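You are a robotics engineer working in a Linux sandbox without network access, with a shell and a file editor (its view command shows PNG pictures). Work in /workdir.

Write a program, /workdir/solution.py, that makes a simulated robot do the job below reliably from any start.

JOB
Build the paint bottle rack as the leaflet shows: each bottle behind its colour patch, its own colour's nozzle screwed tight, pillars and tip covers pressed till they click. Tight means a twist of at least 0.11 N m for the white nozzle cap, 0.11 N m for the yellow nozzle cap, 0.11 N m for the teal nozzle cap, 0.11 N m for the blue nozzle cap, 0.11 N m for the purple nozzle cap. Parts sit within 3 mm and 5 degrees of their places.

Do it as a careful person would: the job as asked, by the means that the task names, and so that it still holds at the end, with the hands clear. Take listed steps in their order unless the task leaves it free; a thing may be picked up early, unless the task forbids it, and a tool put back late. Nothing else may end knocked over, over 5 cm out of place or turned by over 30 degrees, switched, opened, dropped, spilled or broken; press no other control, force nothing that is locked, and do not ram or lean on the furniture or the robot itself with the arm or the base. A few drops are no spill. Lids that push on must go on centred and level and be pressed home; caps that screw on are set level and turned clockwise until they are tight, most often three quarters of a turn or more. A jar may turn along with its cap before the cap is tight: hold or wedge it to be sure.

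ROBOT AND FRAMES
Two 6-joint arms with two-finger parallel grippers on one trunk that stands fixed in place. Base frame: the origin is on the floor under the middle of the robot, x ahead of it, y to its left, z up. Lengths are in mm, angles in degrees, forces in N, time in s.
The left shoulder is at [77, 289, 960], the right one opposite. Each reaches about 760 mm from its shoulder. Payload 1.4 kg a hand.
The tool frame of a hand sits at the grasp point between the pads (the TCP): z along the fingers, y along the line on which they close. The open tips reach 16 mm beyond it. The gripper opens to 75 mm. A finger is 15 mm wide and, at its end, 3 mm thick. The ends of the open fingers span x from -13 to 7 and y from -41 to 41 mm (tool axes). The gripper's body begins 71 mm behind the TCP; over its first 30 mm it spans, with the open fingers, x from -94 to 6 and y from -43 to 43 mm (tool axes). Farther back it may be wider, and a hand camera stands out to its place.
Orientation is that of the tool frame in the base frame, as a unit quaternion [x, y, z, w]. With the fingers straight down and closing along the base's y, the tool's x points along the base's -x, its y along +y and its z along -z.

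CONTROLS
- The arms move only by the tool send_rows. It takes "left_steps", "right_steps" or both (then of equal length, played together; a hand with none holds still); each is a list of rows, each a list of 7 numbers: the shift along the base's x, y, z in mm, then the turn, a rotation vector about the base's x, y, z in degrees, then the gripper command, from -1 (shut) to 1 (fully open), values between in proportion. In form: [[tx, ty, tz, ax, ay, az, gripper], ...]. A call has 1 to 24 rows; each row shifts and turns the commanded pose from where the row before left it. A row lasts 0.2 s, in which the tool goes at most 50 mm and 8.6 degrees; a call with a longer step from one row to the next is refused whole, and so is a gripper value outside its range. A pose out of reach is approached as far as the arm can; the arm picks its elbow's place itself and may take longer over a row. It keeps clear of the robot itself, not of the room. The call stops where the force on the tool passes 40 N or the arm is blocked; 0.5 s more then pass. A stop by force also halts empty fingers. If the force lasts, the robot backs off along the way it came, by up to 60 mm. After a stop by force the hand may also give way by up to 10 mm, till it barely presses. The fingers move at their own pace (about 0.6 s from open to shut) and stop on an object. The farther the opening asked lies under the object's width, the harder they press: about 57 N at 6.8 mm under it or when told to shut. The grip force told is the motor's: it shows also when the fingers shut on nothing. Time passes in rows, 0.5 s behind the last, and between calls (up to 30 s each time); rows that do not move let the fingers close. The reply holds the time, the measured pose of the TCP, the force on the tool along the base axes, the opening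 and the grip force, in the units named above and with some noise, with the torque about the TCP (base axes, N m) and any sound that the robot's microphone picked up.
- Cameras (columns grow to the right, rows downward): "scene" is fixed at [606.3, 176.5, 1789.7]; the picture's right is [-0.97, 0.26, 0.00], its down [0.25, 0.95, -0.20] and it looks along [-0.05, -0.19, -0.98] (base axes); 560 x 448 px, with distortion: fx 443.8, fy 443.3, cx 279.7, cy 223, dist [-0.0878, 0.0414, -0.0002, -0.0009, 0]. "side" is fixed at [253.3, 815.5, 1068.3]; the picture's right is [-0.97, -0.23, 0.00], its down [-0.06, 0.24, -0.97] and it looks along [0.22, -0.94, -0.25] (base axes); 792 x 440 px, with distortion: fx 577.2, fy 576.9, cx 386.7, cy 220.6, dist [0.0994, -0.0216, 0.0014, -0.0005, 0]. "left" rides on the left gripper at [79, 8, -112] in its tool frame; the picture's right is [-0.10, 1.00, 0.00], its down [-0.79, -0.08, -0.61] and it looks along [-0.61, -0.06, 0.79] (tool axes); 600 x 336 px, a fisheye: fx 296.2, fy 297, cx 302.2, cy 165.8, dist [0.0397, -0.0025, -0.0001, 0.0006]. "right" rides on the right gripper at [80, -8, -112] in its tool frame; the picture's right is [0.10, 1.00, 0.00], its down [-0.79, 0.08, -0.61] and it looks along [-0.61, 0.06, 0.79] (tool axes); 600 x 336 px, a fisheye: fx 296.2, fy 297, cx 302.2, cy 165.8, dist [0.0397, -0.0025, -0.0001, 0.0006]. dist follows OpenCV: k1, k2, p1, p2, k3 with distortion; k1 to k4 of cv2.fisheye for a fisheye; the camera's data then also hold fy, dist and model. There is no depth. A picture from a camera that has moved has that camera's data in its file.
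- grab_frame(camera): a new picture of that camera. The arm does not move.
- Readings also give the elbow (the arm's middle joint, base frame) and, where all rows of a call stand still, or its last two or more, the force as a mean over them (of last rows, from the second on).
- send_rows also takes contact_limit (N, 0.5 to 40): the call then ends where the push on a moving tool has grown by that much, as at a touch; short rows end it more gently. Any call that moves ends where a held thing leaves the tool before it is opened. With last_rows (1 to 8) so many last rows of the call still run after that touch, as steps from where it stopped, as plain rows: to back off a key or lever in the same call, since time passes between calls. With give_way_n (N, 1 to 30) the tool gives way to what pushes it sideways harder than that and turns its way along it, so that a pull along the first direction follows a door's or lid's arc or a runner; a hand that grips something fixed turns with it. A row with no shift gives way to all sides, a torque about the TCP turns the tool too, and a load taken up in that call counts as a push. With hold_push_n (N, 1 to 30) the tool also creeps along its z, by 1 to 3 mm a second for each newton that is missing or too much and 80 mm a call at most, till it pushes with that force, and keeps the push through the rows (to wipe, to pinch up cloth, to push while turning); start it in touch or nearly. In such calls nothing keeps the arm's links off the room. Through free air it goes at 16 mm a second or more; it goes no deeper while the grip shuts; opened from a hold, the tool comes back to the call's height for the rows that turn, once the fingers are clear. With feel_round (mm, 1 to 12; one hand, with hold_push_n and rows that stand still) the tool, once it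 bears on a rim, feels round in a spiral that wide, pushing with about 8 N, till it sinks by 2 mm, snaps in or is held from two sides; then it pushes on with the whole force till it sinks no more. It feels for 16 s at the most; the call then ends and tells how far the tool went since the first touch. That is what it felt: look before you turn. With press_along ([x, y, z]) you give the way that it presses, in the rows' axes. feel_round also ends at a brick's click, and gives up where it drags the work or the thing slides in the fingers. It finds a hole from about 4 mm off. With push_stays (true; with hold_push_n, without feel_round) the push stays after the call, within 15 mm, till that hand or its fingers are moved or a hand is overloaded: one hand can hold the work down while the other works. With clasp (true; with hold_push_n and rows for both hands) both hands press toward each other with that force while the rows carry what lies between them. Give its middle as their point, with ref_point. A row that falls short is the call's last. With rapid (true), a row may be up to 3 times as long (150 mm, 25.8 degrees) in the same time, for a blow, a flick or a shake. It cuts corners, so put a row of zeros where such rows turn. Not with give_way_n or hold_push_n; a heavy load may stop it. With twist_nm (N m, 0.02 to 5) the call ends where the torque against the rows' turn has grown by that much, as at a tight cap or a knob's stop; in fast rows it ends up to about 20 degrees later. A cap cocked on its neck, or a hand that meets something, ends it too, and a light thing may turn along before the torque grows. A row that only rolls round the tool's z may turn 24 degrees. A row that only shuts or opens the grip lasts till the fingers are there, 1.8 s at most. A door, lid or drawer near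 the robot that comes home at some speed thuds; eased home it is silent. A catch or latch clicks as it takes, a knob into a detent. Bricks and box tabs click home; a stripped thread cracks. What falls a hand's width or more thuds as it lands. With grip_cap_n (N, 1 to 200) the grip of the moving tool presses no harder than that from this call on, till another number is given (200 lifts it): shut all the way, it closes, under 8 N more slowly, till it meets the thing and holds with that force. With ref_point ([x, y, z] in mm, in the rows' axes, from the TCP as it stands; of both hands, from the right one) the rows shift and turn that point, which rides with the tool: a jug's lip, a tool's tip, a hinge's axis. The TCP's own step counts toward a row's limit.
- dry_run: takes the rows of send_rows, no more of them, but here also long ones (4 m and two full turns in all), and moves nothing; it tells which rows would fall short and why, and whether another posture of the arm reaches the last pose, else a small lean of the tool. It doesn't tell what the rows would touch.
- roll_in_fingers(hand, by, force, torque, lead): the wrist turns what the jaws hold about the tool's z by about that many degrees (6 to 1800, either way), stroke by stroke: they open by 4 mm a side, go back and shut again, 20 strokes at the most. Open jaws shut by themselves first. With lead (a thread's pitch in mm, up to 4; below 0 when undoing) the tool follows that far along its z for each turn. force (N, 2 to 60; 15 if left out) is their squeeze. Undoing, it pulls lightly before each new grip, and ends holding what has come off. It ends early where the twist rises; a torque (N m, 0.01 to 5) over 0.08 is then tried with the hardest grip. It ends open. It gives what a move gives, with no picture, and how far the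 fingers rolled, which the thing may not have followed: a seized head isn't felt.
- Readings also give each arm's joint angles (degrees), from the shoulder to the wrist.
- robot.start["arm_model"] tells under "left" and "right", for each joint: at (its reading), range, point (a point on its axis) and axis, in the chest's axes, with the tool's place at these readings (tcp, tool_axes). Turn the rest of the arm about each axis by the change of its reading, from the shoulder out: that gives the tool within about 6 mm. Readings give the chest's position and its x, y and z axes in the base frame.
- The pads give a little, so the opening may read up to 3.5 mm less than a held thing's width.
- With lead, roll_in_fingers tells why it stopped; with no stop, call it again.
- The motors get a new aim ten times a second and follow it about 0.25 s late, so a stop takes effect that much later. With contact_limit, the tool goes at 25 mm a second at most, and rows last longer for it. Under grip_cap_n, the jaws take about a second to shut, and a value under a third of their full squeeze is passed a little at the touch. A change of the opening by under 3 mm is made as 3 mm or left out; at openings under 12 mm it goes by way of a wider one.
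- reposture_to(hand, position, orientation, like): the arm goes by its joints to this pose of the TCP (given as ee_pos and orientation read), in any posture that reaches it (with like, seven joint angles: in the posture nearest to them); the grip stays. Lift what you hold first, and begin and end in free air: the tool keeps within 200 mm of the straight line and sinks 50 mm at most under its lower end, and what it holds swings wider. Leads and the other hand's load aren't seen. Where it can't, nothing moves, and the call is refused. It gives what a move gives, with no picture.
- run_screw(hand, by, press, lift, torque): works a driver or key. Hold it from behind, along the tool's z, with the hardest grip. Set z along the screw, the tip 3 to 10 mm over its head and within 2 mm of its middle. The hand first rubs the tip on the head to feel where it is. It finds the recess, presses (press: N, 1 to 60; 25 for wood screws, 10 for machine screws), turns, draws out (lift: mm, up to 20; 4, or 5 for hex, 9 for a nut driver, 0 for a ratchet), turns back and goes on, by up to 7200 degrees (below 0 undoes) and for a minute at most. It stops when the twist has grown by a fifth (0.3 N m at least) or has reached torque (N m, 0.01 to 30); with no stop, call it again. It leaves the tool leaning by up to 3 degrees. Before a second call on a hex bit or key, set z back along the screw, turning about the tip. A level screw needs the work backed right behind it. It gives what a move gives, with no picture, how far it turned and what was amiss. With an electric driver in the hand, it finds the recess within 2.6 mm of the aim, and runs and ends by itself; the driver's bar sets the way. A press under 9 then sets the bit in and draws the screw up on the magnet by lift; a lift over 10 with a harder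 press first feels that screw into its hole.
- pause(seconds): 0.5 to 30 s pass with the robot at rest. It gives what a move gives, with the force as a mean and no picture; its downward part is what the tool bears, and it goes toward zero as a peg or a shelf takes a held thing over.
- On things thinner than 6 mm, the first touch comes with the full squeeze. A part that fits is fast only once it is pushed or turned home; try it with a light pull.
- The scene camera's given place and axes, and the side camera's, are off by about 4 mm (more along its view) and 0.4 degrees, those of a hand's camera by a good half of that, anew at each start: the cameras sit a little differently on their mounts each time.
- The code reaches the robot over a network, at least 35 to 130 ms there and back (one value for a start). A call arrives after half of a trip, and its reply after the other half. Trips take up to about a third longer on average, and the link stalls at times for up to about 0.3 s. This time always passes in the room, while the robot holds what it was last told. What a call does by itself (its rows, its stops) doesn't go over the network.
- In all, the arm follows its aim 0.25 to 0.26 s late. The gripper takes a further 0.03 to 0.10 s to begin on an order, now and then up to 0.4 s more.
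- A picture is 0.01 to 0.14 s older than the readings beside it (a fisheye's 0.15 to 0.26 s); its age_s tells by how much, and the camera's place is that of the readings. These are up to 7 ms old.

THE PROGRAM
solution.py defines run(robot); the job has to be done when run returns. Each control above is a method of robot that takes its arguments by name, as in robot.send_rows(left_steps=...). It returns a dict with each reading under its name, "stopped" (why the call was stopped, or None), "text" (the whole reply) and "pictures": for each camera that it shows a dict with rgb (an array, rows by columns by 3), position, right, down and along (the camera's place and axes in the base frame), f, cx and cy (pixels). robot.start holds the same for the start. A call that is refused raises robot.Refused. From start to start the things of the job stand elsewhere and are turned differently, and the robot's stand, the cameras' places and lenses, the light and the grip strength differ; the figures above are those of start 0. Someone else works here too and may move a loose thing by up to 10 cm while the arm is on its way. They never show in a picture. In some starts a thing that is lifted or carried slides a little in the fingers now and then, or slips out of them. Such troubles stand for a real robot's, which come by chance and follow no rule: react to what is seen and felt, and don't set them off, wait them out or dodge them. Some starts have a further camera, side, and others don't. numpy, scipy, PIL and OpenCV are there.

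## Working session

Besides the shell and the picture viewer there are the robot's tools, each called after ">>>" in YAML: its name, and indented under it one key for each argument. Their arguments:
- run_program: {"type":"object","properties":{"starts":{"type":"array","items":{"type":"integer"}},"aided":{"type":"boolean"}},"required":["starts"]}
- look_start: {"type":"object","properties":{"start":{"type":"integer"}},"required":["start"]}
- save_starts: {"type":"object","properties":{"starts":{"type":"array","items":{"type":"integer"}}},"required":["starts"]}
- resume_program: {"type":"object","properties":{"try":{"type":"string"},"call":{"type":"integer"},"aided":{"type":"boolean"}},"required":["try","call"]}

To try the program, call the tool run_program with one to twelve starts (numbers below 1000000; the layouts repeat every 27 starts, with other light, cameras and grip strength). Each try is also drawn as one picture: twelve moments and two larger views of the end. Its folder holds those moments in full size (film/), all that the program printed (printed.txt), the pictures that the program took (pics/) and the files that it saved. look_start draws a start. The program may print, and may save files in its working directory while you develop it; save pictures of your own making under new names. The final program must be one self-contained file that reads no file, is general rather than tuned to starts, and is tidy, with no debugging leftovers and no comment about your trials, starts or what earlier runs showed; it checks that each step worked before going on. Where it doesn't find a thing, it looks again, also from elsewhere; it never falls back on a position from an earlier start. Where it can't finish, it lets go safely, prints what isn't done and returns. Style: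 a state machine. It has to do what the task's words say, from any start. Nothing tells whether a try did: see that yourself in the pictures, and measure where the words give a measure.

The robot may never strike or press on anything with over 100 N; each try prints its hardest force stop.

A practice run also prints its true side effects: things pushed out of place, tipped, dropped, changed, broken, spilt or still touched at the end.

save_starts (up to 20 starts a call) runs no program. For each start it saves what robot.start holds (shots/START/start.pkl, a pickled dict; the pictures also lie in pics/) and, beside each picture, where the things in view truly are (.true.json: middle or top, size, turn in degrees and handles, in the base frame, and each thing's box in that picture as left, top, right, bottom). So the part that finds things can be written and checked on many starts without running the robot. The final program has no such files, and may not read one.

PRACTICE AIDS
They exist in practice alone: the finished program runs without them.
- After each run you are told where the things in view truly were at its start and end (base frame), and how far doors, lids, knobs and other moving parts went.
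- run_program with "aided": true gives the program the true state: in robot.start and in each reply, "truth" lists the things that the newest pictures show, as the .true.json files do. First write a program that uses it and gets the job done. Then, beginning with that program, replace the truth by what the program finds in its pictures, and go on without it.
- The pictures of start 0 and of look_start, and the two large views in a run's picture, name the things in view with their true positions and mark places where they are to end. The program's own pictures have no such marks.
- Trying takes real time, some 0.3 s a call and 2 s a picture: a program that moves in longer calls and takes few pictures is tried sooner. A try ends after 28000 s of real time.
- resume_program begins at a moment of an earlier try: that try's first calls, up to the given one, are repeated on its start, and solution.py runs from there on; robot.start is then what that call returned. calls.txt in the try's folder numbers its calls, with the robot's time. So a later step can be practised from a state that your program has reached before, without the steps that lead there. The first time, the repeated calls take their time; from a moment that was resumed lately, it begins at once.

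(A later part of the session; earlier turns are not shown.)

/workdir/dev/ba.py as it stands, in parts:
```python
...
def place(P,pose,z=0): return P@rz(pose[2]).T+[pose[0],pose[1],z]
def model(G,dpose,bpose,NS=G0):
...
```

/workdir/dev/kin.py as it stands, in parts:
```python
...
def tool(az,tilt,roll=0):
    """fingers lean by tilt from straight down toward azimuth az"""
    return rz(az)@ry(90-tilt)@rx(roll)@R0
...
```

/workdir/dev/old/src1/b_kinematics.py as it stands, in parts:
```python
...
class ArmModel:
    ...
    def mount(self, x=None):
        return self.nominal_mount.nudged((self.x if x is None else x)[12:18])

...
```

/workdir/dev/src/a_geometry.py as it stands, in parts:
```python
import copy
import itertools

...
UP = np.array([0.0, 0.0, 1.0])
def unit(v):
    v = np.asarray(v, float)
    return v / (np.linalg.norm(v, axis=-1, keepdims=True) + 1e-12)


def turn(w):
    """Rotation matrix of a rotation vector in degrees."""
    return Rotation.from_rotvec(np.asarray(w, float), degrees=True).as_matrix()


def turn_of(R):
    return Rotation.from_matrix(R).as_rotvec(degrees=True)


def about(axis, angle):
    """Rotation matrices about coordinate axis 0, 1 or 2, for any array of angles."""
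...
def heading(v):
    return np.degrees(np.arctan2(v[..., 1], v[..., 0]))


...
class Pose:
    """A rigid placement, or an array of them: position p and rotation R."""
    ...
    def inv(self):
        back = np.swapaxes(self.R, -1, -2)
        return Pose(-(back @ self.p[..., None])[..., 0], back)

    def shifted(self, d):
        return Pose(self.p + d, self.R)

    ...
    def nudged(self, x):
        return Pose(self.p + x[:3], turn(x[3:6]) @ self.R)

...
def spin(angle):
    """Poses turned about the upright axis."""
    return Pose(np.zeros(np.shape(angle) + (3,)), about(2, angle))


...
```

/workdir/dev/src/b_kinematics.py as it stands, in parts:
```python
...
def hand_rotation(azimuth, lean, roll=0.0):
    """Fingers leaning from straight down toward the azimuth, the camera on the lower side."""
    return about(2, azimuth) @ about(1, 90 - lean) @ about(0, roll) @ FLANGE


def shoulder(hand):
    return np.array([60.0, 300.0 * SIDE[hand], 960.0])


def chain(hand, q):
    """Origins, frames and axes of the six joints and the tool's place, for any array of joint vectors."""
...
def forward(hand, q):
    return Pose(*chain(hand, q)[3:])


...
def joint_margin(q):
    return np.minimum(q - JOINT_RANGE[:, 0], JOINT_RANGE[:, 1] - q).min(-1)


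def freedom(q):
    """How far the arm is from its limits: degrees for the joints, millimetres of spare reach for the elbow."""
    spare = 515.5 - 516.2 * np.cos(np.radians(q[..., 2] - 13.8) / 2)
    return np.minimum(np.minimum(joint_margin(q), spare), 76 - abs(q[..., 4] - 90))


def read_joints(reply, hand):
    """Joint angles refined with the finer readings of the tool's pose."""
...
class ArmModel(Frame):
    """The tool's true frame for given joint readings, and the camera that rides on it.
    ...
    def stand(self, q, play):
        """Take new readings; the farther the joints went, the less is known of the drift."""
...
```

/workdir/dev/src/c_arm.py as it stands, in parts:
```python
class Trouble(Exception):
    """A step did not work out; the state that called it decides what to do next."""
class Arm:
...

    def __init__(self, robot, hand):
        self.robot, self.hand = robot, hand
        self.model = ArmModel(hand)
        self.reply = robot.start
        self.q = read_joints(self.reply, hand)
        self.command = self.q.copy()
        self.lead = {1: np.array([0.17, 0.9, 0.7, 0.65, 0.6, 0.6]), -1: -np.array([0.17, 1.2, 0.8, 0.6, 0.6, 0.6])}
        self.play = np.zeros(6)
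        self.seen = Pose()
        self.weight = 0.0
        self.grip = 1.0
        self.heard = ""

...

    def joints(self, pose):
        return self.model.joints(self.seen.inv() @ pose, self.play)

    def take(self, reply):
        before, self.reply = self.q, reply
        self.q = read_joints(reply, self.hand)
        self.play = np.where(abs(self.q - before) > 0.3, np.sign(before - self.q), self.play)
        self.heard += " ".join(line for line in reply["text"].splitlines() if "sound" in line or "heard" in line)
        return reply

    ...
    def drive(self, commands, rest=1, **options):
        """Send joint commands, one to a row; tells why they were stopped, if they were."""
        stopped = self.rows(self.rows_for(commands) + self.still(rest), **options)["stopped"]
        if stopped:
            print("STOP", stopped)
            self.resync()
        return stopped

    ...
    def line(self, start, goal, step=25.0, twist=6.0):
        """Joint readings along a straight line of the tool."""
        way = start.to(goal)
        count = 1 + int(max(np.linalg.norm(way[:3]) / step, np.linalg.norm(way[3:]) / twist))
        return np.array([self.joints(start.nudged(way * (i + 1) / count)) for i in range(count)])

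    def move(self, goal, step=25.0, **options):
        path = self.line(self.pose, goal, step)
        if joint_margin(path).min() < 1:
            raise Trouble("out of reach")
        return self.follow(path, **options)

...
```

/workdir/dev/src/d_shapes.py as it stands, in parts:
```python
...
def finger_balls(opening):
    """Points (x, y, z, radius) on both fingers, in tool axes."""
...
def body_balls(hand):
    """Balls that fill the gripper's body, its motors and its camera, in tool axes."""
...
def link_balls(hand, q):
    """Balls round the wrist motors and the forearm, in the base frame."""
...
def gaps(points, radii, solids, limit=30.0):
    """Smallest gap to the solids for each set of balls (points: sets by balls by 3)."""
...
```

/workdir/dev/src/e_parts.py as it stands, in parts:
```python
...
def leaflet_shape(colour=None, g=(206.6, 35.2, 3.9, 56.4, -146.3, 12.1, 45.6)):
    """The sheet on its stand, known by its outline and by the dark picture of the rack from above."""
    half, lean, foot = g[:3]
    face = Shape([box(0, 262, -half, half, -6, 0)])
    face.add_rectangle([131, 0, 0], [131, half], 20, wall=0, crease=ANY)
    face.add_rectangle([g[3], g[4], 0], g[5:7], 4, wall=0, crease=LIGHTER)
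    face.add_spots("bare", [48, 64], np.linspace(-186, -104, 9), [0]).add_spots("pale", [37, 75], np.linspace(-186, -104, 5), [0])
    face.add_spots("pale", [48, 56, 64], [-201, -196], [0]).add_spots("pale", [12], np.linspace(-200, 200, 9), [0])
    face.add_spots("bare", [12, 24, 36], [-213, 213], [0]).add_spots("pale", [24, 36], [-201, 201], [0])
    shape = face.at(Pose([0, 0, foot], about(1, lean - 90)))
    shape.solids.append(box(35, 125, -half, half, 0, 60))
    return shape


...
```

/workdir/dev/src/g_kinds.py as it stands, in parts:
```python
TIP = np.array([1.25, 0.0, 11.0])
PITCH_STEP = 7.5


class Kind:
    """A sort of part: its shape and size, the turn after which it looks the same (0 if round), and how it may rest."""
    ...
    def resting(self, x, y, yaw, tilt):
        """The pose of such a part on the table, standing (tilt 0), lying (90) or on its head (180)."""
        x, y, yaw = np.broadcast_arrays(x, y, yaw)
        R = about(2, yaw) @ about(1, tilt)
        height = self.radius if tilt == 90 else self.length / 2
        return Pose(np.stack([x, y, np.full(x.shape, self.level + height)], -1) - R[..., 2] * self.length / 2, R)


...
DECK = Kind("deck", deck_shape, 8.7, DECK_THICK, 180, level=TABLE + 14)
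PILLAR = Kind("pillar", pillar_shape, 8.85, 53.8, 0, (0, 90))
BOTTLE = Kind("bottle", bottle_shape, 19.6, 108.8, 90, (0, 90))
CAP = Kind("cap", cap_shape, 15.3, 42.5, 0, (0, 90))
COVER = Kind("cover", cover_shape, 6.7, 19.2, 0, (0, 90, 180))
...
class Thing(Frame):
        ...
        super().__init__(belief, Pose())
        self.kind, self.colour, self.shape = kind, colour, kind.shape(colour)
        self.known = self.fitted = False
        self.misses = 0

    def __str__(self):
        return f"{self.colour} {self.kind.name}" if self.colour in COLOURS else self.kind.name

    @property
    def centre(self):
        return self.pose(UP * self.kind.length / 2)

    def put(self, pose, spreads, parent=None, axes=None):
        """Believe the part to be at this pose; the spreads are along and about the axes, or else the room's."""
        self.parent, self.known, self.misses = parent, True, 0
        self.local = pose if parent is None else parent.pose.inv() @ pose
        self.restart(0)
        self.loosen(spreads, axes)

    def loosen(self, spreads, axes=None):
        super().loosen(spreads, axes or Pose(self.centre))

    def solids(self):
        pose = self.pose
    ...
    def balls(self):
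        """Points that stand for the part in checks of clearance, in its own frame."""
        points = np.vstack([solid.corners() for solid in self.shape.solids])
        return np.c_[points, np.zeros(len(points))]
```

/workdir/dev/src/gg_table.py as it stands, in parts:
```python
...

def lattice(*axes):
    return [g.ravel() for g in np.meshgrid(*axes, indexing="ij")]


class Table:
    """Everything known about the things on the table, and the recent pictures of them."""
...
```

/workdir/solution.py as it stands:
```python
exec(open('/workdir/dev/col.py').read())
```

```bash
cd /workdir; python - <<'E'
p='dev/src/e_parts.py';s=open(p).read()
s=s.replace("    shape.solids.append(box(35, 125, -half, half, 0, 60))","    shape.solids += [box(8, 40, -half, half, 0, 14), box(40, 125, -half, half, 0, 60)]")
open(p,'w').write(s)

p='dev/src/c_arm.py';s=open(p).read()
s=s.replace("def __init__(self, robot, hand):","def __init__(self, robot, belief, hand):").replace("ArmModel(hand)","ArmModel(belief, hand)")
s=s.replace('''        self.reply = robot.start
        self.q = read_joints(self.reply, hand)
        self.command = self.q.copy()
''','''        self.reply = robot.start
        self.model.stand(read_joints(self.reply, hand), np.zeros(6))
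        self.command = self.q
''')
s=s.replace('''        self.play = np.zeros(6)
        self.seen = Pose()
''','')
s=s.replace('''    @property
    def pose(self):
        """The tool's pose by the model, corrected by what was last seen nearby."""
        return self.seen @ self.model.tool(self.q, self.play)
''','''    @property
    def q(self):
        return self.model.q

    @property
    def pose(self):
        return self.model.pose
''')
s=s.replace('''    def joints(self, pose):
        return self.model.joints(self.seen.inv() @ pose, self.play)

''','').replace("self.joints(","self.model.joints(")
s=s.replace('''        before, self.reply = self.q, reply
        self.q = read_joints(reply, self.hand)
        self.play = np.where(abs(self.q - before) > 0.3, np.sign(before - self.q), self.play)
        self.heard += " ".join(line for line in reply["text"].splitlines() if "sound" in line or "heard" in line)
''','''        self.reply, q = reply, read_joints(reply, self.hand)
        self.model.stand(q, np.where(abs(q - self.q) > 0.3, np.sign(self.q - q), self.model.play))
        self.heard += " ".join(line for line in reply["text"].splitlines() if "heard" in line)
''')
s=s.replace('''            print("STOP", stopped)
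''','')
s=s.replace('''        self.command = self.q.copy()
        self.take(self.robot.reposture_to(hand=self.hand, position=tool.p.tolist(),
                                          orientation=Rotation.from_matrix(tool.R).as_quat().tolist()))
''','''        self.command = self.q
        with contextlib.suppress(self.robot.Refused):
            self.take(self.robot.reposture_to(hand=self.hand, position=tool.p.tolist(),
                                              orientation=Rotation.from_matrix(tool.R).as_quat().tolist()))
''')
s=s.replace('''        return np.array([self.model.joints(start.nudged(way * (i + 1) / count)) for i in range(count)])''','''        shares = np.outer(np.arange(1, count + 1) / count, way)
        return self.model.joints(Pose(start.p + shares[:, :3], turn(shares[:, 3:]) @ start.R))''')
open(p,'w').write(s)
p='dev/src/a_geometry.py';s=open(p).read()
s=s.replace("import copy\n","import contextlib\nimport copy\n")
s+='''

def lattice(*axes):
    return [g.ravel() for g in np.meshgrid(*axes, indexing="ij")]
'''
open(p,'w').write(s)
p='dev/src/gg_table.py';s=open(p).read()
s=s.replace('''def lattice(*axes):
    return [g.ravel() for g in np.meshgrid(*axes, indexing="ij")]


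''','')
open(p,'w').write(s)
p='dev/src/g_kinds.py';s=open(p).read()
s=s.replace('''TIP = np.array([1.25, 0.0, 11.0])
PITCH_STEP = 7.5


''','')
open(p,'w').write(s)
E
cat > dev/src/h_plans.py <<'E'
TIP = np.array([1.25, 0.0, 11.0])
PITCH_STEP = 7.5
HOVER = 45.0
LEG_COST = 7.0


class Holds:
    """The ways to hold a kind of part, as poses of the tool in the part's frame.

    A way has a pitch (the hand's lean when the part stands), the height of the fingertips on the part, and
    the depth by which they reach past its axis. Fitting asks for a pitch in a certain range. A lying part
    that is hard to reach can also be taken askew, but only to be laid down elsewhere.
    """

    def __init__(self, kind, pitches, heights, depths, fitting, slack, rise, squeeze, weight, sides=(0,)):
        self.kind, self.slack, self.rise, self.squeeze, self.weight = kind, slack, rise, squeeze, weight
        self.spins = np.arange(0, 360, kind.period or 15)
        pitch, height, depth, side = lattice(np.arange(pitches[0], pitches[1] + 1, PITCH_STEP), heights, depths, sides)
        self.per_pitch, self.straight = len(heights) * len(depths) * len(sides), len(pitch)
        R = hand_rotation(0, pitch)
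        points = np.stack([depth * np.sign(pitch + 0.1), side, height], -1)
        self.cost = 0.1 * abs(height - heights[0]) + 0.3 * abs(depth - depths[0])
        low, best, high = fitting
        self.fitting_cost = np.where((low <= pitch) & (pitch <= high), ((pitch - best) / 12) ** 2, np.inf)
        self.openings = np.full(len(pitch), 2 * kind.radius + slack)
        if kind in (CAP, COVER):
            skew, lean = lattice([s for s in range(-165, 180, 15) if s], (30, 45, 52, 57))
            endwise = abs(abs(skew) - 90) < 40
            R = np.vstack([R, about(0, skew) @ hand_rotation(0, 90 + lean)])
            points = np.vstack([points, np.outer(np.where(endwise, kind.length / 2, heights[0]), UP)])
            self.cost = np.r_[self.cost, 5 + 3 * abs(np.sin(np.radians(2 * skew)))]
            self.fitting_cost = np.r_[self.fitting_cost, np.full(len(skew), np.inf)]
            self.openings = np.r_[self.openings, np.where(endwise, kind.length + 4, 2.4 * kind.radius) + slack]
        self.tools = Pose(points - R @ TIP, R)


HOLDS = {holds.kind: holds for holds in (
    Holds(PILLAR, (-135, 142), (23, 29), (3.5, 0), (22, 42, 60), 18, 30, 200, 0.1),
    Holds(DECK, (0, 60), (9.5,), (0,), (7, 35, 60), 20, 35, 200, 0.5, (-30, 30)),
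    Holds(BOTTLE, (-135, 142), (68, 73), (0, -6), (15, 45, 70), 14, 62, 30, 1.0),
    Holds(CAP, (-135, 142), (8.5,), (3.5, 0), (37, 55, 75), 16, 30, 200, 0.05),
    Holds(COVER, (-135, 142), (10,), (1.5, -0.5, -2), (30, 48, 75), 18, 30, 200, 0.0))}


def clearance(hand, q, tools, opening, solids, load=None, finger_worth=3):
    """Room round the hand, its load and the forearm for an array of tool poses.

    Close to a part that has just been seen, the room round the fingers counts several times over.
    """
    solids = [s for s in solids if s.distance(tools.p).min() < 330]
    fingers, body = finger_balls(opening), body_balls(hand)
    if load is not None:
        fingers = np.vstack([fingers, load])
    groups = [(*link_balls(hand, q), 1), (tools(body[:, :3]), body[:, 3] + 4, 1), (tools(fingers[:, :3]), fingers[:, 3], finger_worth)]
    room = np.min([worth * ((points[..., 2] - radii).min(-1) - TABLE) for points, radii, worth in groups], 0)
    for points, radii, worth in groups:
        free = room > 0
        room[free] = np.minimum(room[free], worth * gaps(points[free], radii, solids, 30.0 / worth))
    return room


def paced(hand, a, b):
    """Joint readings from a to b, one to a row, with a gentle start and end."""
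    tools = forward(hand, np.linspace(a, b, 6))
    shifts, turns = np.diff(tools.p, axis=0), turn_of(tools.R[1:] @ tools.inv().R[:-1])
    count = int(5 * max(np.linalg.norm(shifts, axis=1).max() / 42, np.linalg.norm(turns, axis=1).max() / 7.8) + 2)
    speeds = np.minimum(np.minimum(np.arange(count) + 1, count - np.arange(count)) * 0.45, 1)
    return a + np.outer(speeds.cumsum() / speeds.sum(), b - a)


def route(arm, goal, opening, solids, load=None):
    """Joint readings along a short and free way to a pose of the tool."""
    def stations(pose):
        inward = unit((shoulder(arm.hand) - pose.p) * [1, 1, 0])
        shifts = [up * UP + back * inward for up, back in ((40, 0), (80, 10), (130, 40), (180, 100), (20, 70), (90, 110))]
        return [[]] + [[q] for q in (arm.model.joints(pose.shifted(shift)) for shift in shifts) if freedom(q) > 1]

    def slack(path):
        path = np.vstack([arm.q, path])
        path = np.vstack([np.linspace(a, b, 3)[:2] for a, b in zip(path, path[1:])] + [path[-1]])
        tools = arm.model.tools(path)
        room = clearance(arm.hand, path, tools, opening, solids, load, 1)
        ends = [0.7 * room[i] - 1 + 0.2 * np.linalg.norm(tools.p - tools.p[i], axis=1) for i in (0, -1)]
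        return (room - np.minimum(24, np.minimum(*ends))).min()

    end = arm.model.joints(goal)
    if joint_margin(end) < 1:
        raise Trouble("out of reach")
    high = arm.model.joints(Pose(shoulder(arm.hand) + [300, -60 * SIDE[arm.hand], 40], hand_rotation(0, 30)))
    ways = [[arm.q] + a + via + b + [end] for a, via, b in itertools.product(stations(arm.pose), ([], [high]), stations(goal))]
    paths = sorted((np.vstack([paced(arm.hand, a, b) for a, b in zip(way, way[1:])]) for way in ways), key=len)
    best, best_slack = None, -8.0
    for path in paths:
        found = slack(path)
        if found > best_slack:
            best, best_slack = path, found
        if found >= 0:
            break
    if best is None:
        raise Trouble("no free way")
    return best


def viewpoint(arm, target, azimuth, lean, distance, solids):
    """A free pose of the tool, as near to the one asked as can be, from which the camera sees the target beside the fingers."""
    changes = np.array(lattice((0, -12, 12, -24, 24), (0, -8, 8, 16, 24, 36), (0, -35, 35, 70, 120)), float).T
    azimuth, lean, distance = ([azimuth, lean, distance] + changes).T
    R = hand_rotation(azimuth, lean)
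    tools = Pose(target - hand_rotation(azimuth, lean + 24)[..., 2] * distance[:, None] - R @ arm.model.mount.p, R)
    q = arm.model.joints(tools)
    free = (freedom(q) > 6) & (clearance(arm.hand, q, tools, 75, solids, None, 1) >= 25)
    if not free.any():
        raise Trouble("no place to look from")
    return tools[np.where(free, ((changes / [12, 8, 35]) ** 2).sum(1), np.inf).argmin()]


def pose_costs(arm, tools, opening, solids, rise, least_freedom=3.0):
    """Cost of each of an array of tool poses that are reached from above; infinite where one is not possible."""
    q = arm.model.joints(tools)
    free = np.minimum(freedom(q), freedom(arm.model.joints(tools.shifted(rise * UP))))
    costs, room = np.full(len(q), np.inf), np.full(len(q), 30.0)
    usable = (free > least_freedom) & (tools(np.array([[86, 0, -121], [-83, 0, -97]]))[..., 2].min(1) > TABLE + 16)
    for height in (0, rise / 2, rise):
        if usable.any():
            found = clearance(arm.hand, q[usable], tools[usable].shifted(height * UP), opening, solids)
            room[usable] = np.minimum(room[usable], found)
            usable &= room > 4
    costs[usable] = (12 / room[usable]) ** 2 + 10 / free[usable] + ((q[usable, 4] - 90) / 45) ** 2 + (q[usable, 5] / 120) ** 2
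    return costs


def fitting_costs(arm, holds, tools, solids):
    """Fitting wants spare reach, and a wrist that is not bent sideways much."""
    costs = pose_costs(arm, tools, 2 * holds.kind.radius + holds.slack / 2, solids, holds.rise, 7.0)
    return costs + ((arm.model.joints(tools)[:, 4] - 90) / 25) ** 2


class Options:
    """For each way to hold a part that rests in a pose: the best pose of one arm's tool, and its cost."""

    def __init__(self, arm, holds, pose, solids, fitting):
        is_lying = abs(pose.R[2, 2]) < 0.7
        spins = np.degrees(np.arctan2(pose.R[2, 1], pose.R[2, 0])) + np.array([0.0, 180.0]) if is_lying else holds.spins
        tools = (pose @ spin(spins))[:, None] @ holds.tools
        extra = holds.fitting_cost if fitting else holds.cost
        wanted = np.isfinite(extra) & (is_lying | (np.arange(len(extra)) < holds.straight)) & (tools.R[..., 2, 2] < -0.2)
        costs = np.full(wanted.shape, np.inf)
        if fitting:
            costs[wanted] = fitting_costs(arm, holds, tools[wanted], solids)
        else:
            for opening in np.unique(holds.openings[wanted.any(0)]):
                chosen = wanted & (holds.openings == opening)
                costs[chosen] = pose_costs(arm, tools[chosen], opening, solids, HOVER)
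        self.costs = costs.min(0) + extra
        self.tools = tools[costs.argmin(0), np.arange(len(extra))]

    def allow_tipping(self, holds):
        """Let the part be set down one step of pitch off level, from where it tips into place."""
        tipping = copy.deepcopy(self)
        for shift in (-holds.per_pitch, holds.per_pitch):
            own = np.arange(holds.straight)
            other = np.clip(own + shift, 0, holds.straight - 1)
            better = self.costs[other] + 2.5 < tipping.costs[own]
            own, other = own[better], other[better]
            tipping.costs[own], tipping.tools.p[own], tipping.tools.R[own] = self.costs[other] + 2.5, self.tools.p[other], self.tools.R[other]
        return tipping


class Leg:
    """One carry: the arm, how it takes the part, its tool's pose where it lets go, and the part's pose there."""

    def __init__(self, arm, hold, take, give, stop, cost):
        self.arm, self.hold, self.take, self.give, self.cost = arm, hold, take, give, cost
        self.goal, self.is_last = stop.pose, stop.is_last


class Stop:
    """A pose in which a part rests on its way, with each arm's options there and the best leg onward."""

    def __init__(self, arms, holds, pose, solids, is_last=False):
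        self.pose, self.is_last = pose, is_last
        self.take = {arm: Options(arm, holds, pose, solids, is_last) for arm in arms}
        tips = not holds.kind.period and not is_last
        self.give = {arm: options.allow_tipping(holds) if tips else options for arm, options in self.take.items()}
        self.leg, self.cost = None, 0.0 if is_last else np.inf

    def consider(self, other):
        for arm, options in self.take.items():
            costs = options.costs + other.give[arm].costs + other.cost + LEG_COST
            hold = costs.argmin()
            if costs[hold] < self.cost:
                self.cost = costs[hold]
                self.leg = Leg(arm, hold, options.tools[hold], other.give[arm].tools[hold], other, self.cost)


def plan_leg(arms, thing, goal, solids, spots, shunned):
    """The next leg of the cheapest way from where a part rests to the goal, by up to two stops on the table.

    Grasps like the shunned ones, which have failed, cost more.
    """
    kind, holds = thing.kind, HOLDS[thing.kind]
    start = Stop(arms, holds, thing.pose, solids)
    if not any(np.isfinite(options.costs).any() for options in start.take.values()):
        return None
    for options, failed in itertools.product(start.take.values(), shunned):
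        options.costs += 6 * (np.degrees(Rotation.from_matrix(options.tools.R @ failed.R.T).magnitude()) < 12)
    end, stops = Stop(arms, holds, goal, solids, True), []
    start.consider(end)
    for count, spot in enumerate(itertools.islice(spots, 8)):
        if start.cost < 2 * LEG_COST + 5 + 5 * count:
            break
        poses = [kind.resting(*spot, yaw, 0) for yaw in range(0, max(kind.period, 1), 15)]
        if thing.pose.R[2, 2] < 0.7:
            poses += [kind.resting(*spot, yaw, 90) for yaw in range(0, 360, 30)]
        new = [Stop(arms, holds, pose, solids) for pose in poses]
        stops += new
        for stop, other in itertools.chain(zip(new, itertools.repeat(end)), itertools.product(stops, stops), itertools.product([start], stops)):
            stop.consider(other)
    return start.leg


def resting_place(arm, thing, spots, wish, solids):
    """The pose of the tool, most like the one wished, in which a held part comes to rest on one of the spots."""
    kind, middle = thing.kind, UP * thing.kind.length / 2
    azimuth, lean = lattice(heading(wish.R[:, 1]) - 90 + np.arange(-90, 91, 10), np.arange(-60, 76, 1.5))
    R = hand_rotation(azimuth, lean)
    parts = Pose(np.zeros((len(R), 3)), R) @ thing.local
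    tilt = np.degrees(np.arccos(np.clip(parts.R[:, 2, 2], -1, 1)))
    off_level = abs(tilt[:, None] - kind.tilts).min(1)
    level = off_level < (4 if kind.period else 11)
    R, parts, off_level = R[level], parts[level], off_level[level]
    lowest = parts(thing.balls()[:, :3])[..., 2].min(1)
    for spot in itertools.islice(spots, 8 * level.any()):
        tools = Pose(np.c_[spot - parts(middle[None])[:, 0, :2], kind.level - lowest], R)
        costs = pose_costs(arm, tools, arm.opening + HOLDS[kind].slack / 2, solids, 30)
        costs += (off_level / 5) ** 2 + (np.degrees(Rotation.from_matrix(R @ wish.R.T).magnitude()) / 6) ** 1.5
        if np.isfinite(costs).any():
            return tools[costs.argmin()]
    raise Trouble(f"no place to set the {thing} down")


def stroke_plan(arms, cap, solids):
    """The arm, the lean and the azimuths of the longest free clockwise stroke round a cap."""
    best, azimuths = (0, None, None, None), np.arange(110.0, -111, -5)
    for arm, lean in itertools.product(arms, (52, 45, 58, 38, 65)):
        tools = stroke_tools(cap, azimuths, lean)
        q = arm.model.joints(tools)
        free = (freedom(q) > 5) & (abs(q[:, 4] - 90) < 60) & (clearance(arm.hand, q, tools, 42, solids) > 12)
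        runs = np.split(azimuths, np.nonzero(~free)[0])
        longest = max([runs[0]] + [run[1:] for run in runs[1:]], key=len)
        spare = max(len(longest) - 21, 0)
        longest = longest[spare // 2:][:21]
        worth = len(longest) + 0.1 * spare - 0.15 * abs(lean - 52)
        if worth > best[0]:
            best = worth, arm, lean, longest
    if best[0] < 4:
        raise Trouble(f"no room to turn the {cap}")
    return best[1:]


def stroke_tools(cap, azimuths, lean):
    R = hand_rotation(azimuths, lean)
    return Pose(cap.pose(9 * UP) + 5.5 * about(2, azimuths)[..., 0] - R @ TIP, R)
E
```

```text
(no output)
```

```bash
cd /workdir; cat solution.py; ls dev dev/src; wc -l dev/src/*; cat dev/trace.py
```

```text
exec(open('/workdir/dev/trace.py').read())
def run(robot): start(robot,3)
dev:
__pycache__
a1.py
a2.py
a3.py
a4.py
a5.py
a6.py
a7.py
a8.py
b1.py
b2.py
b3.py
b4.py
b5.py
b6.py
b7.py
b8.py
ba.pkl
ba.py
bench.pkl
c1.py
c2.py
c3.py
c4.py
calib.pkl
cam.py
col.py
d1.py
d2.py
d3.pkl
d3.py
d4.py
d5.py
d6.py
d7.py
d8.py
e1.py
e2.py
e3.py
e4.py
exp.py
exp2.py
explore.py
explore2.py
f1.py
f2.py
f3.py
f4.py
f5.py
f6.py
kin.py
lib.py
m.py
montage.py
obs.pkl
old
src
trace.py
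v
views.pkl
vis.py

dev/src:
a_geometry.py
aa_belief.py
b_kinematics.py
c_arm.py
d_shapes.py
e_parts.py
f_sight.py
g_kinds.py
gg_table.py
h_plans.py
j_hands.py
k_fitting.py
m_job.py
   116 dev/src/a_geometry.py
    68 dev/src/aa_belief.py
   148 dev/src/b_kinematics.py
   176 dev/src/c_arm.py
    87 dev/src/d_shapes.py
   204 dev/src/e_parts.py
   235 dev/src/f_sight.py
    69 dev/src/g_kinds.py
   208 dev/src/gg_table.py
   262 dev/src/h_plans.py
   201 dev/src/j_hands.py
   153 dev/src/k_fitting.py
   120 dev/src/m_job.py
  2047 total
# development wrapper: loads the sources, logs what the program does
import os,sys,glob,time,pickle,json,traceback
for f in sorted(glob.glob(os.environ.get('SRC','/workdir/dev/src')+'/[a-y]*_*.py'),key=lambda f:os.path.basename(f).split('_')[0]): exec(compile(open(f).read(),f,'exec'))
cv2.setNumThreads(1)
np.set_printoptions(precision=1,suppress=True,linewidth=220)
G={'t':0,'truth':None,'n':0}
def P(*a): print('%5.0f'%G['t'],*a)
def traced(cls,name,fmt):
    fn=getattr(cls,name) if isinstance(cls,type) else cls[name]
    def w(*a,**k):
        t=time.process_time();r=fn(*a,**k);G['dt']=time.process_time()-t;m=fmt(a,r)
        if m: P('  ',name,m)
        return r
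    w.__name__=name
    if isinstance(cls,type): setattr(cls,name,w)
    else: cls[name]=w
def desc(R):
    az=heading(R[:,1])-90;z=R[:,2];return '%d/%d'%(wrap(az),np.degrees(np.arctan2(z@toward(az),-z[2])))
def _take(a,r):
    G['t']=r['time_s'];G['n']+=1
    return [l for l in r['text'].splitlines() if not l.startswith(('left','right','chest','time_s','stops so','truth'))] or None
traced(Arm,'take',_take)
traced(Arm,'line_up',lambda a,r:'%s %s'%(r,a[0].miss(a[1],a[2])[0]))
traced(Arm,'lower',lambda a,r:'%s'%(a[0].miss(a[1],a[2])[0]))
traced(Arm,'set_opening',lambda a,r:'%.0f -> %s %sN'%(a[1],a[0].opening,a[0].reply[a[0].hand+'_finger_force']))
traced(Fitter,'push',lambda a,r:'%s %s F%s'%(a[4],a[2].pose.to(a[3]),np.array(a[1].reply.get(a[1].hand+'_mean force',0))))
traced(Table,'search',lambda a,r:'%s %s %s %s %.1fs'%(a[1],r,' '.join('%.2f'%e[0] for e in a[0].found[:2]),(a[1].centre.round(),a[1].pose.R[2,2].round()) if r else '',G['dt']))
traced(globals(),'plan_leg',lambda a,r:'%s %s %.1fs'%(a[1],r and '%s %s %s hold%d last=%s cost %.0f to %s'%(r.arm.hand,desc(r.take.R),desc(r.give.R),r.hold,r.is_last,r.cost,r.goal.p.round()),G['dt']))
traced(globals(),'stroke_plan',lambda a,r:'%s %s %s..%s'%(r[0].hand,r[1],r[2][0],r[2][-1]))
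traced(globals(),'route',lambda a,r:'%.1fs'%G['dt'] if G['dt']>3 else None)
def short(t): return t.colour[0]+t.kind.name[:3] if t.colour in COLOURS else t.kind.name[:3]
_measure=Table.measure;_Match=Match
class Match(_Match):
    def __init__(s,*a,**k): _Match.__init__(s,*a,**k);G.setdefault('M',[]).append(s)
def measure(self,thing,view,solids):
    G['M']=[];before=thing.pose;r=_measure(self,thing,view,solids);view.__dict__.setdefault('log',[]).append((thing,r,G['M'],before));G['M']=[];return r
Table.measure=measure
def draw(v,name):
    im=cv2.resize((255*(v.rgb[...,::-1]/255.)**.8).astype(np.uint8),None,fx=2,fy=2,interpolation=cv2.INTER_CUBIC)
    for t,r,ms,_ in getattr(v,'log',[]):
        for u in (ms[-1].edges[0].at+.5)*2-.5: cv2.circle(im,tuple((u*8).astype(int)),7,{True:(0,200,0),False:(0,0,255),None:(255,0,255)}[r],-1,cv2.LINE_AA,3)
    cv2.imwrite(name,im,[cv2.IMWRITE_JPEG_QUALITY,88])
def _observe(a,r):
    T,v=a;J=G['job'];draw(v,'v%03d.jpg'%v.number);out=[];key=(J.step.thing,J.step.parent,T.base)
    for t,ok,ms,before in getattr(v,'log',[]):
        m=ms[-1]
        if m.expected>=12 and (t in key or ok is False or (ok and len(ms)>1)): out.append('%s:%s%s%d/%d'%(short(t),{True:'',False:'NO ',None:'? '}[ok],'L'*(len(ms)>1),m.count,m.expected)+(' s%.0f'%m.surprise if m.surprise>6 else '')+(' %s'%(m.pose.p-before.p) if t in key and ok else ''))
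    return '#%d seen %d %s %.1fs'%(v.number,len(r),' '.join(out),G['dt'])
traced(Table,'observe',_observe)
traced(Fitter,'check_seat',lambda a,r:'%s'%(a[2].local.to(a[2].thing.local)[:5]))
def state(name):
    fn=getattr(Job,name)
    def w(self):
        G['job']=self
        if name!='choose': P(name.upper(),self.step.thing,'cpu %.0f'%time.process_time())
        try: return fn(self)
        except Trouble:
            P('TROUBLE at',' < '.join('%s:%d'%(f.name,f.lineno) for f in traceback.extract_tb(sys.exc_info()[2])[:0:-1] if f.name!='w'));raise
    w.__name__=name;setattr(Job,name,w)
for n in 'survey choose find take set_down fit screw recover finish'.split(): state(n)
def start(robot,until=None):
    sys.stdout=open('log.txt','w',1)
    try:
        J=Job(robot)
        if until: J.stages=J.stages[:until]
        J.run()
    except Exception: traceback.print_exc(file=sys.stdout)
    P('END cpu %.0f'%time.process_time())
```

```bash
cd /workdir/dev/src; cat a_geometry.py aa_belief.py b_kinematics.py
```

```text
import contextlib
import copy
import itertools

import cv2
import numpy as np
from scipy.spatial.transform import Rotation

UP = np.array([0.0, 0.0, 1.0])


def unit(v):
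    v = np.asarray(v, float)
    return v / (np.linalg.norm(v, axis=-1, keepdims=True) + 1e-12)


def turn(w):
    """Rotation matrix of a rotation vector in degrees."""
    return Rotation.from_rotvec(np.asarray(w, float), degrees=True).as_matrix()


def turn_of(R):
    return Rotation.from_matrix(R).as_rotvec(degrees=True)


def about(axis, angle):
    """Rotation matrices about coordinate axis 0, 1 or 2, for any array of angles."""
    a = np.radians(angle)
    c, s = np.cos(a), np.sin(a)
    i, j = (axis + 1) % 3, (axis + 2) % 3
    R = np.zeros(np.shape(a) + (3, 3))
    R[..., axis, axis] = 1
    R[..., i, i] = R[..., j, j] = c
    R[..., j, i], R[..., i, j] = s, -s
    return R


def heading(v):
    return np.degrees(np.arctan2(v[..., 1], v[..., 0]))


def toward(azimuth):
    return about(2, azimuth)[:, 0]


def wrap(angle, period=360.0):
    return (angle + period / 2) % period - period / 2


def angle_between(a, b):
    return float(np.degrees(np.arccos(np.clip(unit(a) @ unit(b), -1, 1))))


def swing(a, b):
    """The smallest rotation that takes direction a to direction b."""
    return turn(unit(np.cross(a, b)) * angle_between(a, b))


class Pose:
    """A rigid placement, or an array of them: position p and rotation R."""

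    def __init__(self, p=(0, 0, 0), R=None):
        self.p = np.array(p, float)
        self.R = np.eye(3) if R is None else np.array(R, float)

    def __matmul__(self, other):
        return Pose(self.p + (self.R @ other.p[..., None])[..., 0], self.R @ other.R)

    def __call__(self, points):
        p = self.p if self.p.ndim == 1 else self.p[..., None, :]
        return np.asarray(points, float) @ np.swapaxes(self.R, -1, -2) + p

    def __getitem__(self, index):
        return Pose(self.p[index], self.R[index])

    def inv(self):
        back = np.swapaxes(self.R, -1, -2)
        return Pose(-(back @ self.p[..., None])[..., 0], back)

    def shifted(self, d):
        return Pose(self.p + d, self.R)

    def turned(self, R, centre):
        return Pose(centre + R @ (self.p - centre), R @ self.R)

    def nudged(self, x):
        return Pose(self.p + x[:3], turn(x[3:6]) @ self.R)

    def to(self, other):
        """The nudge that leads to the other pose."""
        return np.r_[other.p - self.p, turn_of(other.R @ self.R.T)]


def spin(angle):
    """Poses turned about the upright axis."""
    return Pose(np.zeros(np.shape(angle) + (3,)), about(2, angle))


def stepped(x):
    """The poses reached by small steps: three shifts in mm, then three turns in degrees."""
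    return Pose((turn(x[..., 3:] / 2) @ x[..., :3, None])[..., 0], turn(x[..., 3:]))


def carry(pose):
    """The matrix that tells a small step of a frame in the axes in which its pose is given."""
    return np.block([[pose.R, np.radians(np.cross(pose.p, pose.R.T).T)], [np.zeros((3, 3)), pose.R]])


def scatter(pose, spreads, axes):
    """The covariance of a frame's steps, from spreads along and about other axes."""
    root = carry(pose.inv() @ axes) * spreads
    return root @ root.T


def lattice(*axes):
    return [g.ravel() for g in np.meshgrid(*axes, indexing="ij")]
class Belief:
    """A Kalman filter over the poses of all frames and the errors of the arms."""

    def __init__(self):
        self.frames, self.covariance = [], np.zeros((0, 0))

    def enrol(self, frame, size):
        self.frames.append(frame)
        self.covariance = np.pad(self.covariance, (0, size))
        return slice(len(self.covariance) - size, len(self.covariance))

    def sensitivity(self, frame, observer=None):
        """How each unknown moves a frame as seen from another one."""
        H, back = np.zeros((6, len(self.covariance))), frame.pose.inv()
        for sign, link in ((1, frame), (-1, observer)):
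            while link is not None:
                H[:, link.slot] += sign * carry(back @ link.pose) @ link.motion()
                link = link.parent
        return H

    def between(self, frame, observer=None):
        H = self.sensitivity(frame, observer)
        return H @ self.covariance @ H.T

    def update(self, frame, observer, information, pull, trust=True):
        """Take in a measurement of a frame from an observer; without trust only the estimates move."""
        H = self.sensitivity(frame, observer)
        shared = self.covariance @ H.T
        gain = shared @ np.linalg.inv(np.eye(6) + information @ H @ shared)
        if trust:
            gained = gain @ information @ shared.T
            self.covariance -= (gained + gained.T) / 2
        change = gain @ pull
        for other in self.frames:
            other.adjust(change[other.slot])


class Frame:
    """A frame that rides on its parent, or stands in the room, at a pose that is known only roughly."""

    def __init__(self, belief, local, parent=None, spreads=0.0, size=6):
        self.belief, self.local, self.parent = belief, local, parent
        self.slot = belief.enrol(self, size)
        self.restart(np.eye(size) * np.square(spreads))

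    @property
    def pose(self):
        return self.local if self.parent is None else self.parent.pose @ self.local

    def motion(self):
        return np.eye(6)

    def adjust(self, change):
        if change.any():
            self.local = self.local @ stepped(change)

    def restart(self, covariance):
        everything = self.belief.covariance
        everything[self.slot] = everything[:, self.slot] = 0
        everything[self.slot, self.slot] = covariance

    def take_after(self, source, parent=None):
        """Take over the present pose of a frame, with all that is known of it, and ride on the parent from now on."""
        H, everything = self.belief.sensitivity(source, parent), self.belief.covariance
        self.local, self.parent = source.pose if parent is None else parent.pose.inv() @ source.pose, parent
        shared = H @ everything
        everything[self.slot], everything[:, self.slot] = shared, shared.T
        everything[self.slot, self.slot] = shared @ H.T
SIDE = {"left": 1.0, "right": -1.0}
JOINT_RANGE = np.array([[-148, 173], [-88, 118], [21, 175], [-88, 88], [2, 178], [-118, 118]], float)
LINKS = np.array([[20, 0, 0], [0, 0, 264], [245, 0, 60], [74, 0, 0], [0, 0, 0], [166.3, 0, -44]], float)
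LINK_MASS = np.array([0, 1.4, 1.0, 0.45, 0.4, 0.7])
LINK_CENTRE = np.array([[0, 0, 0], [0, 0, 132], [122, 0, 30], [37, 0, 0], [30, 0, 0], [90, 0, 0]], float)
FLANGE = np.array([[0, 0, 1], [0, 1, 0], [-1, 0, 0]], float)
STIFFNESS = np.array([1.4, 1.4, 1.4, 0.175, 0.175, 0.175])


def hand_rotation(azimuth, lean, roll=0.0):
    """Fingers leaning from straight down toward the azimuth, the camera on the lower side."""
    return about(2, azimuth) @ about(1, 90 - lean) @ about(0, roll) @ FLANGE


def shoulder(hand):
    return np.array([60.0, 300.0 * SIDE[hand], 960.0])


def chain(hand, q):
    """Origins, frames and axes of the six joints and the tool's place, for any array of joint vectors."""
    s = SIDE[hand]
    q = np.asarray(q, float)
    p = np.broadcast_to(shoulder(hand), q.shape[:-1] + (3,))
    R = np.eye(3)
    origins, frames, axes = [], [], []
    for j, (axis, sign, zero) in enumerate(((2, -s, 0), (1, 1, 0), (1, 1, 90), (1, 1, 0), (2, s, 90), (0, -s, 0))):
        R = R @ about(axis, sign * (q[..., j] - zero))
        origins.append(p)
        frames.append(R)
        axes.append(sign * R[..., axis])
        p = p + R @ LINKS[j]
    return np.stack(origins, -2), np.stack(frames, -3), np.stack(axes, -2), p, R @ FLANGE


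def forward(hand, q):
    return Pose(*chain(hand, q)[3:])


def jacobian(hand, q, point=None):
    """Shift (mm) and turn (degrees) at the point for one degree of each joint."""
    origins, _, axes, tcp, _ = chain(hand, q)
    arms = (tcp if point is None else point) - origins
    return np.vstack([np.cross(axes, arms).T * np.pi / 180, axes.T])


def gravity_torque(hand, q):
    origins, frames, axes, _, _ = chain(hand, q)
    centres = origins + np.einsum("...jab,jb->...ja", frames, LINK_CENTRE)
    mass = LINK_MASS[::-1].cumsum()[::-1]
    moment = np.flip(np.flip(centres * LINK_MASS[:, None], -2).cumsum(-2), -2) - origins * mass[:, None]
    return (axes * np.cross(moment, -0.00981 * UP)).sum(-1)


def inverse(hand, pose):
    """Joint angles for any array of tool poses; the elbow reads below its range where the arm is too short."""
    s = SIDE[hand]
    wrist = pose.p - 44 * pose.R[..., 0] - 166.3 * pose.R[..., 2] - shoulder(hand)
    azimuth = heading(wrist)
    local = about(2, -azimuth) @ pose.R
    yaw = np.degrees(np.arcsin(np.clip(local[..., 1, 2], -1, 1)))
    pitch = wrap(np.degrees(np.arctan2(-local[..., 2, 2], local[..., 0, 2])) - 90) + 90
    roll = np.degrees(np.arctan2(-local[..., 1, 0], local[..., 1, 1]))
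    out = np.hypot(wrist[..., 0], wrist[..., 1]) - 20 - 74 * np.cos(np.radians(pitch))
    up = wrist[..., 2] + 74 * np.sin(np.radians(pitch))
    upper, fore = 264.0, np.hypot(245, 60)
    bend = np.arccos(np.clip((out * out + up * up - upper * upper - fore * fore) / (2 * upper * fore), -1, 1))
    q1 = np.degrees(np.arctan2(out, up) - np.arctan2(fore * np.sin(bend), upper + fore * np.cos(bend)))
    q2 = np.degrees(bend + np.arctan2(60, 245))
    return np.stack([-s * azimuth, q1, q2, pitch - q1 - q2 + 90, 90 + s * yaw, s * roll], -1)


def joint_margin(q):
    return np.minimum(q - JOINT_RANGE[:, 0], JOINT_RANGE[:, 1] - q).min(-1)


def freedom(q):
    """How far the arm is from its limits: degrees for the joints, millimetres of spare reach for the elbow."""
    spare = 515.5 - 516.2 * np.cos(np.radians(q[..., 2] - 13.8) / 2)
    return np.minimum(np.minimum(joint_margin(q), spare), 76 - abs(q[..., 4] - 90))


def read_joints(reply, hand):
    """Joint angles refined with the finer readings of the tool's pose."""
    q = np.array(reply[hand + "_joint angles"], float)[[0, 1, 3, 4, 5, 6]]
    tool = forward(hand, q)
    R = Rotation.from_quat(reply[hand + "_orientation"]).as_matrix()
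    weight = np.array([20.0] * 3 + [20.0] * 3)
    miss = np.r_[reply[hand + "_ee_pos"] - tool.p, turn_of(R @ tool.R.T)] * weight
    A = np.vstack([jacobian(hand, q) * weight[:, None], 30 * np.eye(6)])
    return q + np.linalg.lstsq(A, np.r_[miss, np.zeros(6)], rcond=None)[0]


class ArmModel(Frame):
    """The tool's true frame for given joint readings, and the camera that rides on it.

    Each joint has an error of its zero, a sag under gravity, play in its gears, and a rest that drifts with the posture.
    """

    EXPECTED = np.array([[0] * 6, [0, 0.05, 0.05, 0.4, 0.4, 0], [0.1, 0.06, 0.04, 0.04, 0.05, 0.05], [0] * 6])
    SPREADS = np.array([[1, 3, 3, 3, 3, 3], [0.01, 0.04, 0.04, 0.1, 0.15, 0.01], [0.03] * 6, [0.08, 0.08, 0.08, 0.12, 0.12, 0.12]])
    FOOT_SPREADS = [12, 12, 12, 2, 2, 2]
    MOUNT_SPREADS = [1.2, 1.2, 2.5, 0.2, 0.2, 0.2]

    def __init__(self, belief, hand):
        s = SIDE[hand]
        self.hand, self.errors = hand, self.EXPECTED.copy()
        self.q, self.play = np.zeros(6), np.zeros(6)
        foot = Frame(belief, Pose(shoulder(hand)), None, self.FOOT_SPREADS)
        super().__init__(belief, Pose(), foot, self.SPREADS.ravel(), self.SPREADS.size)
        view = np.array([[-0.0975 * s, -0.7873, -0.6089], [0.9953, -0.077 * s, -0.0597 * s], [0, -0.6118, 0.791]])
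        self.mount = Pose([79.5, 7.7 * s, -112.4], Rotation.from_matrix(view).as_matrix())
        self.camera = Frame(belief, self.mount, self, self.MOUNT_SPREADS)

    def causes(self, q):
        return np.stack(np.broadcast_arrays(1.0, gravity_torque(self.hand, q), self.play, 1.0), -2)

    def bend(self, q):
        return (self.causes(q) * self.errors).sum(-2)

    def from_foot(self, q):
        return forward(self.hand, q + self.bend(q)).shifted(-shoulder(self.hand))

    def tools(self, q):
        return self.parent.pose @ self.from_foot(q)

    def joints(self, pose):
        """Joint readings at which the tool truly has this pose."""
        bent = inverse(self.hand, (self.parent.pose.inv() @ pose).shifted(shoulder(self.hand)))
        return bent - self.bend(bent - self.errors[0])

    def stand(self, q, play):
        """Take new readings; the farther the joints went, the less is known of the drift."""
        kept = np.exp(-np.linalg.norm(q - self.q) / 40 - 0.15 * np.minimum(abs(q - self.q), 1))
        drift, covariance = np.arange(self.slot.stop - 6, self.slot.stop), self.belief.covariance
        covariance[drift] *= kept[:, None]
        covariance[:, drift] *= kept
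        covariance[drift, drift] += (1 - kept ** 2) * self.SPREADS[-1] ** 2
        self.errors[-1] *= kept
        self.q, self.play = q, play
        self.local = self.from_foot(q)

    def motion(self):
        J = np.kron(np.eye(2), self.local.R.T) @ jacobian(self.hand, self.q + self.bend(self.q))
        return np.hstack([J * cause for cause in self.causes(self.q)])

    def adjust(self, change):
        self.errors = self.errors + change.reshape(-1, 6)
        self.local = self.from_foot(self.q)
```

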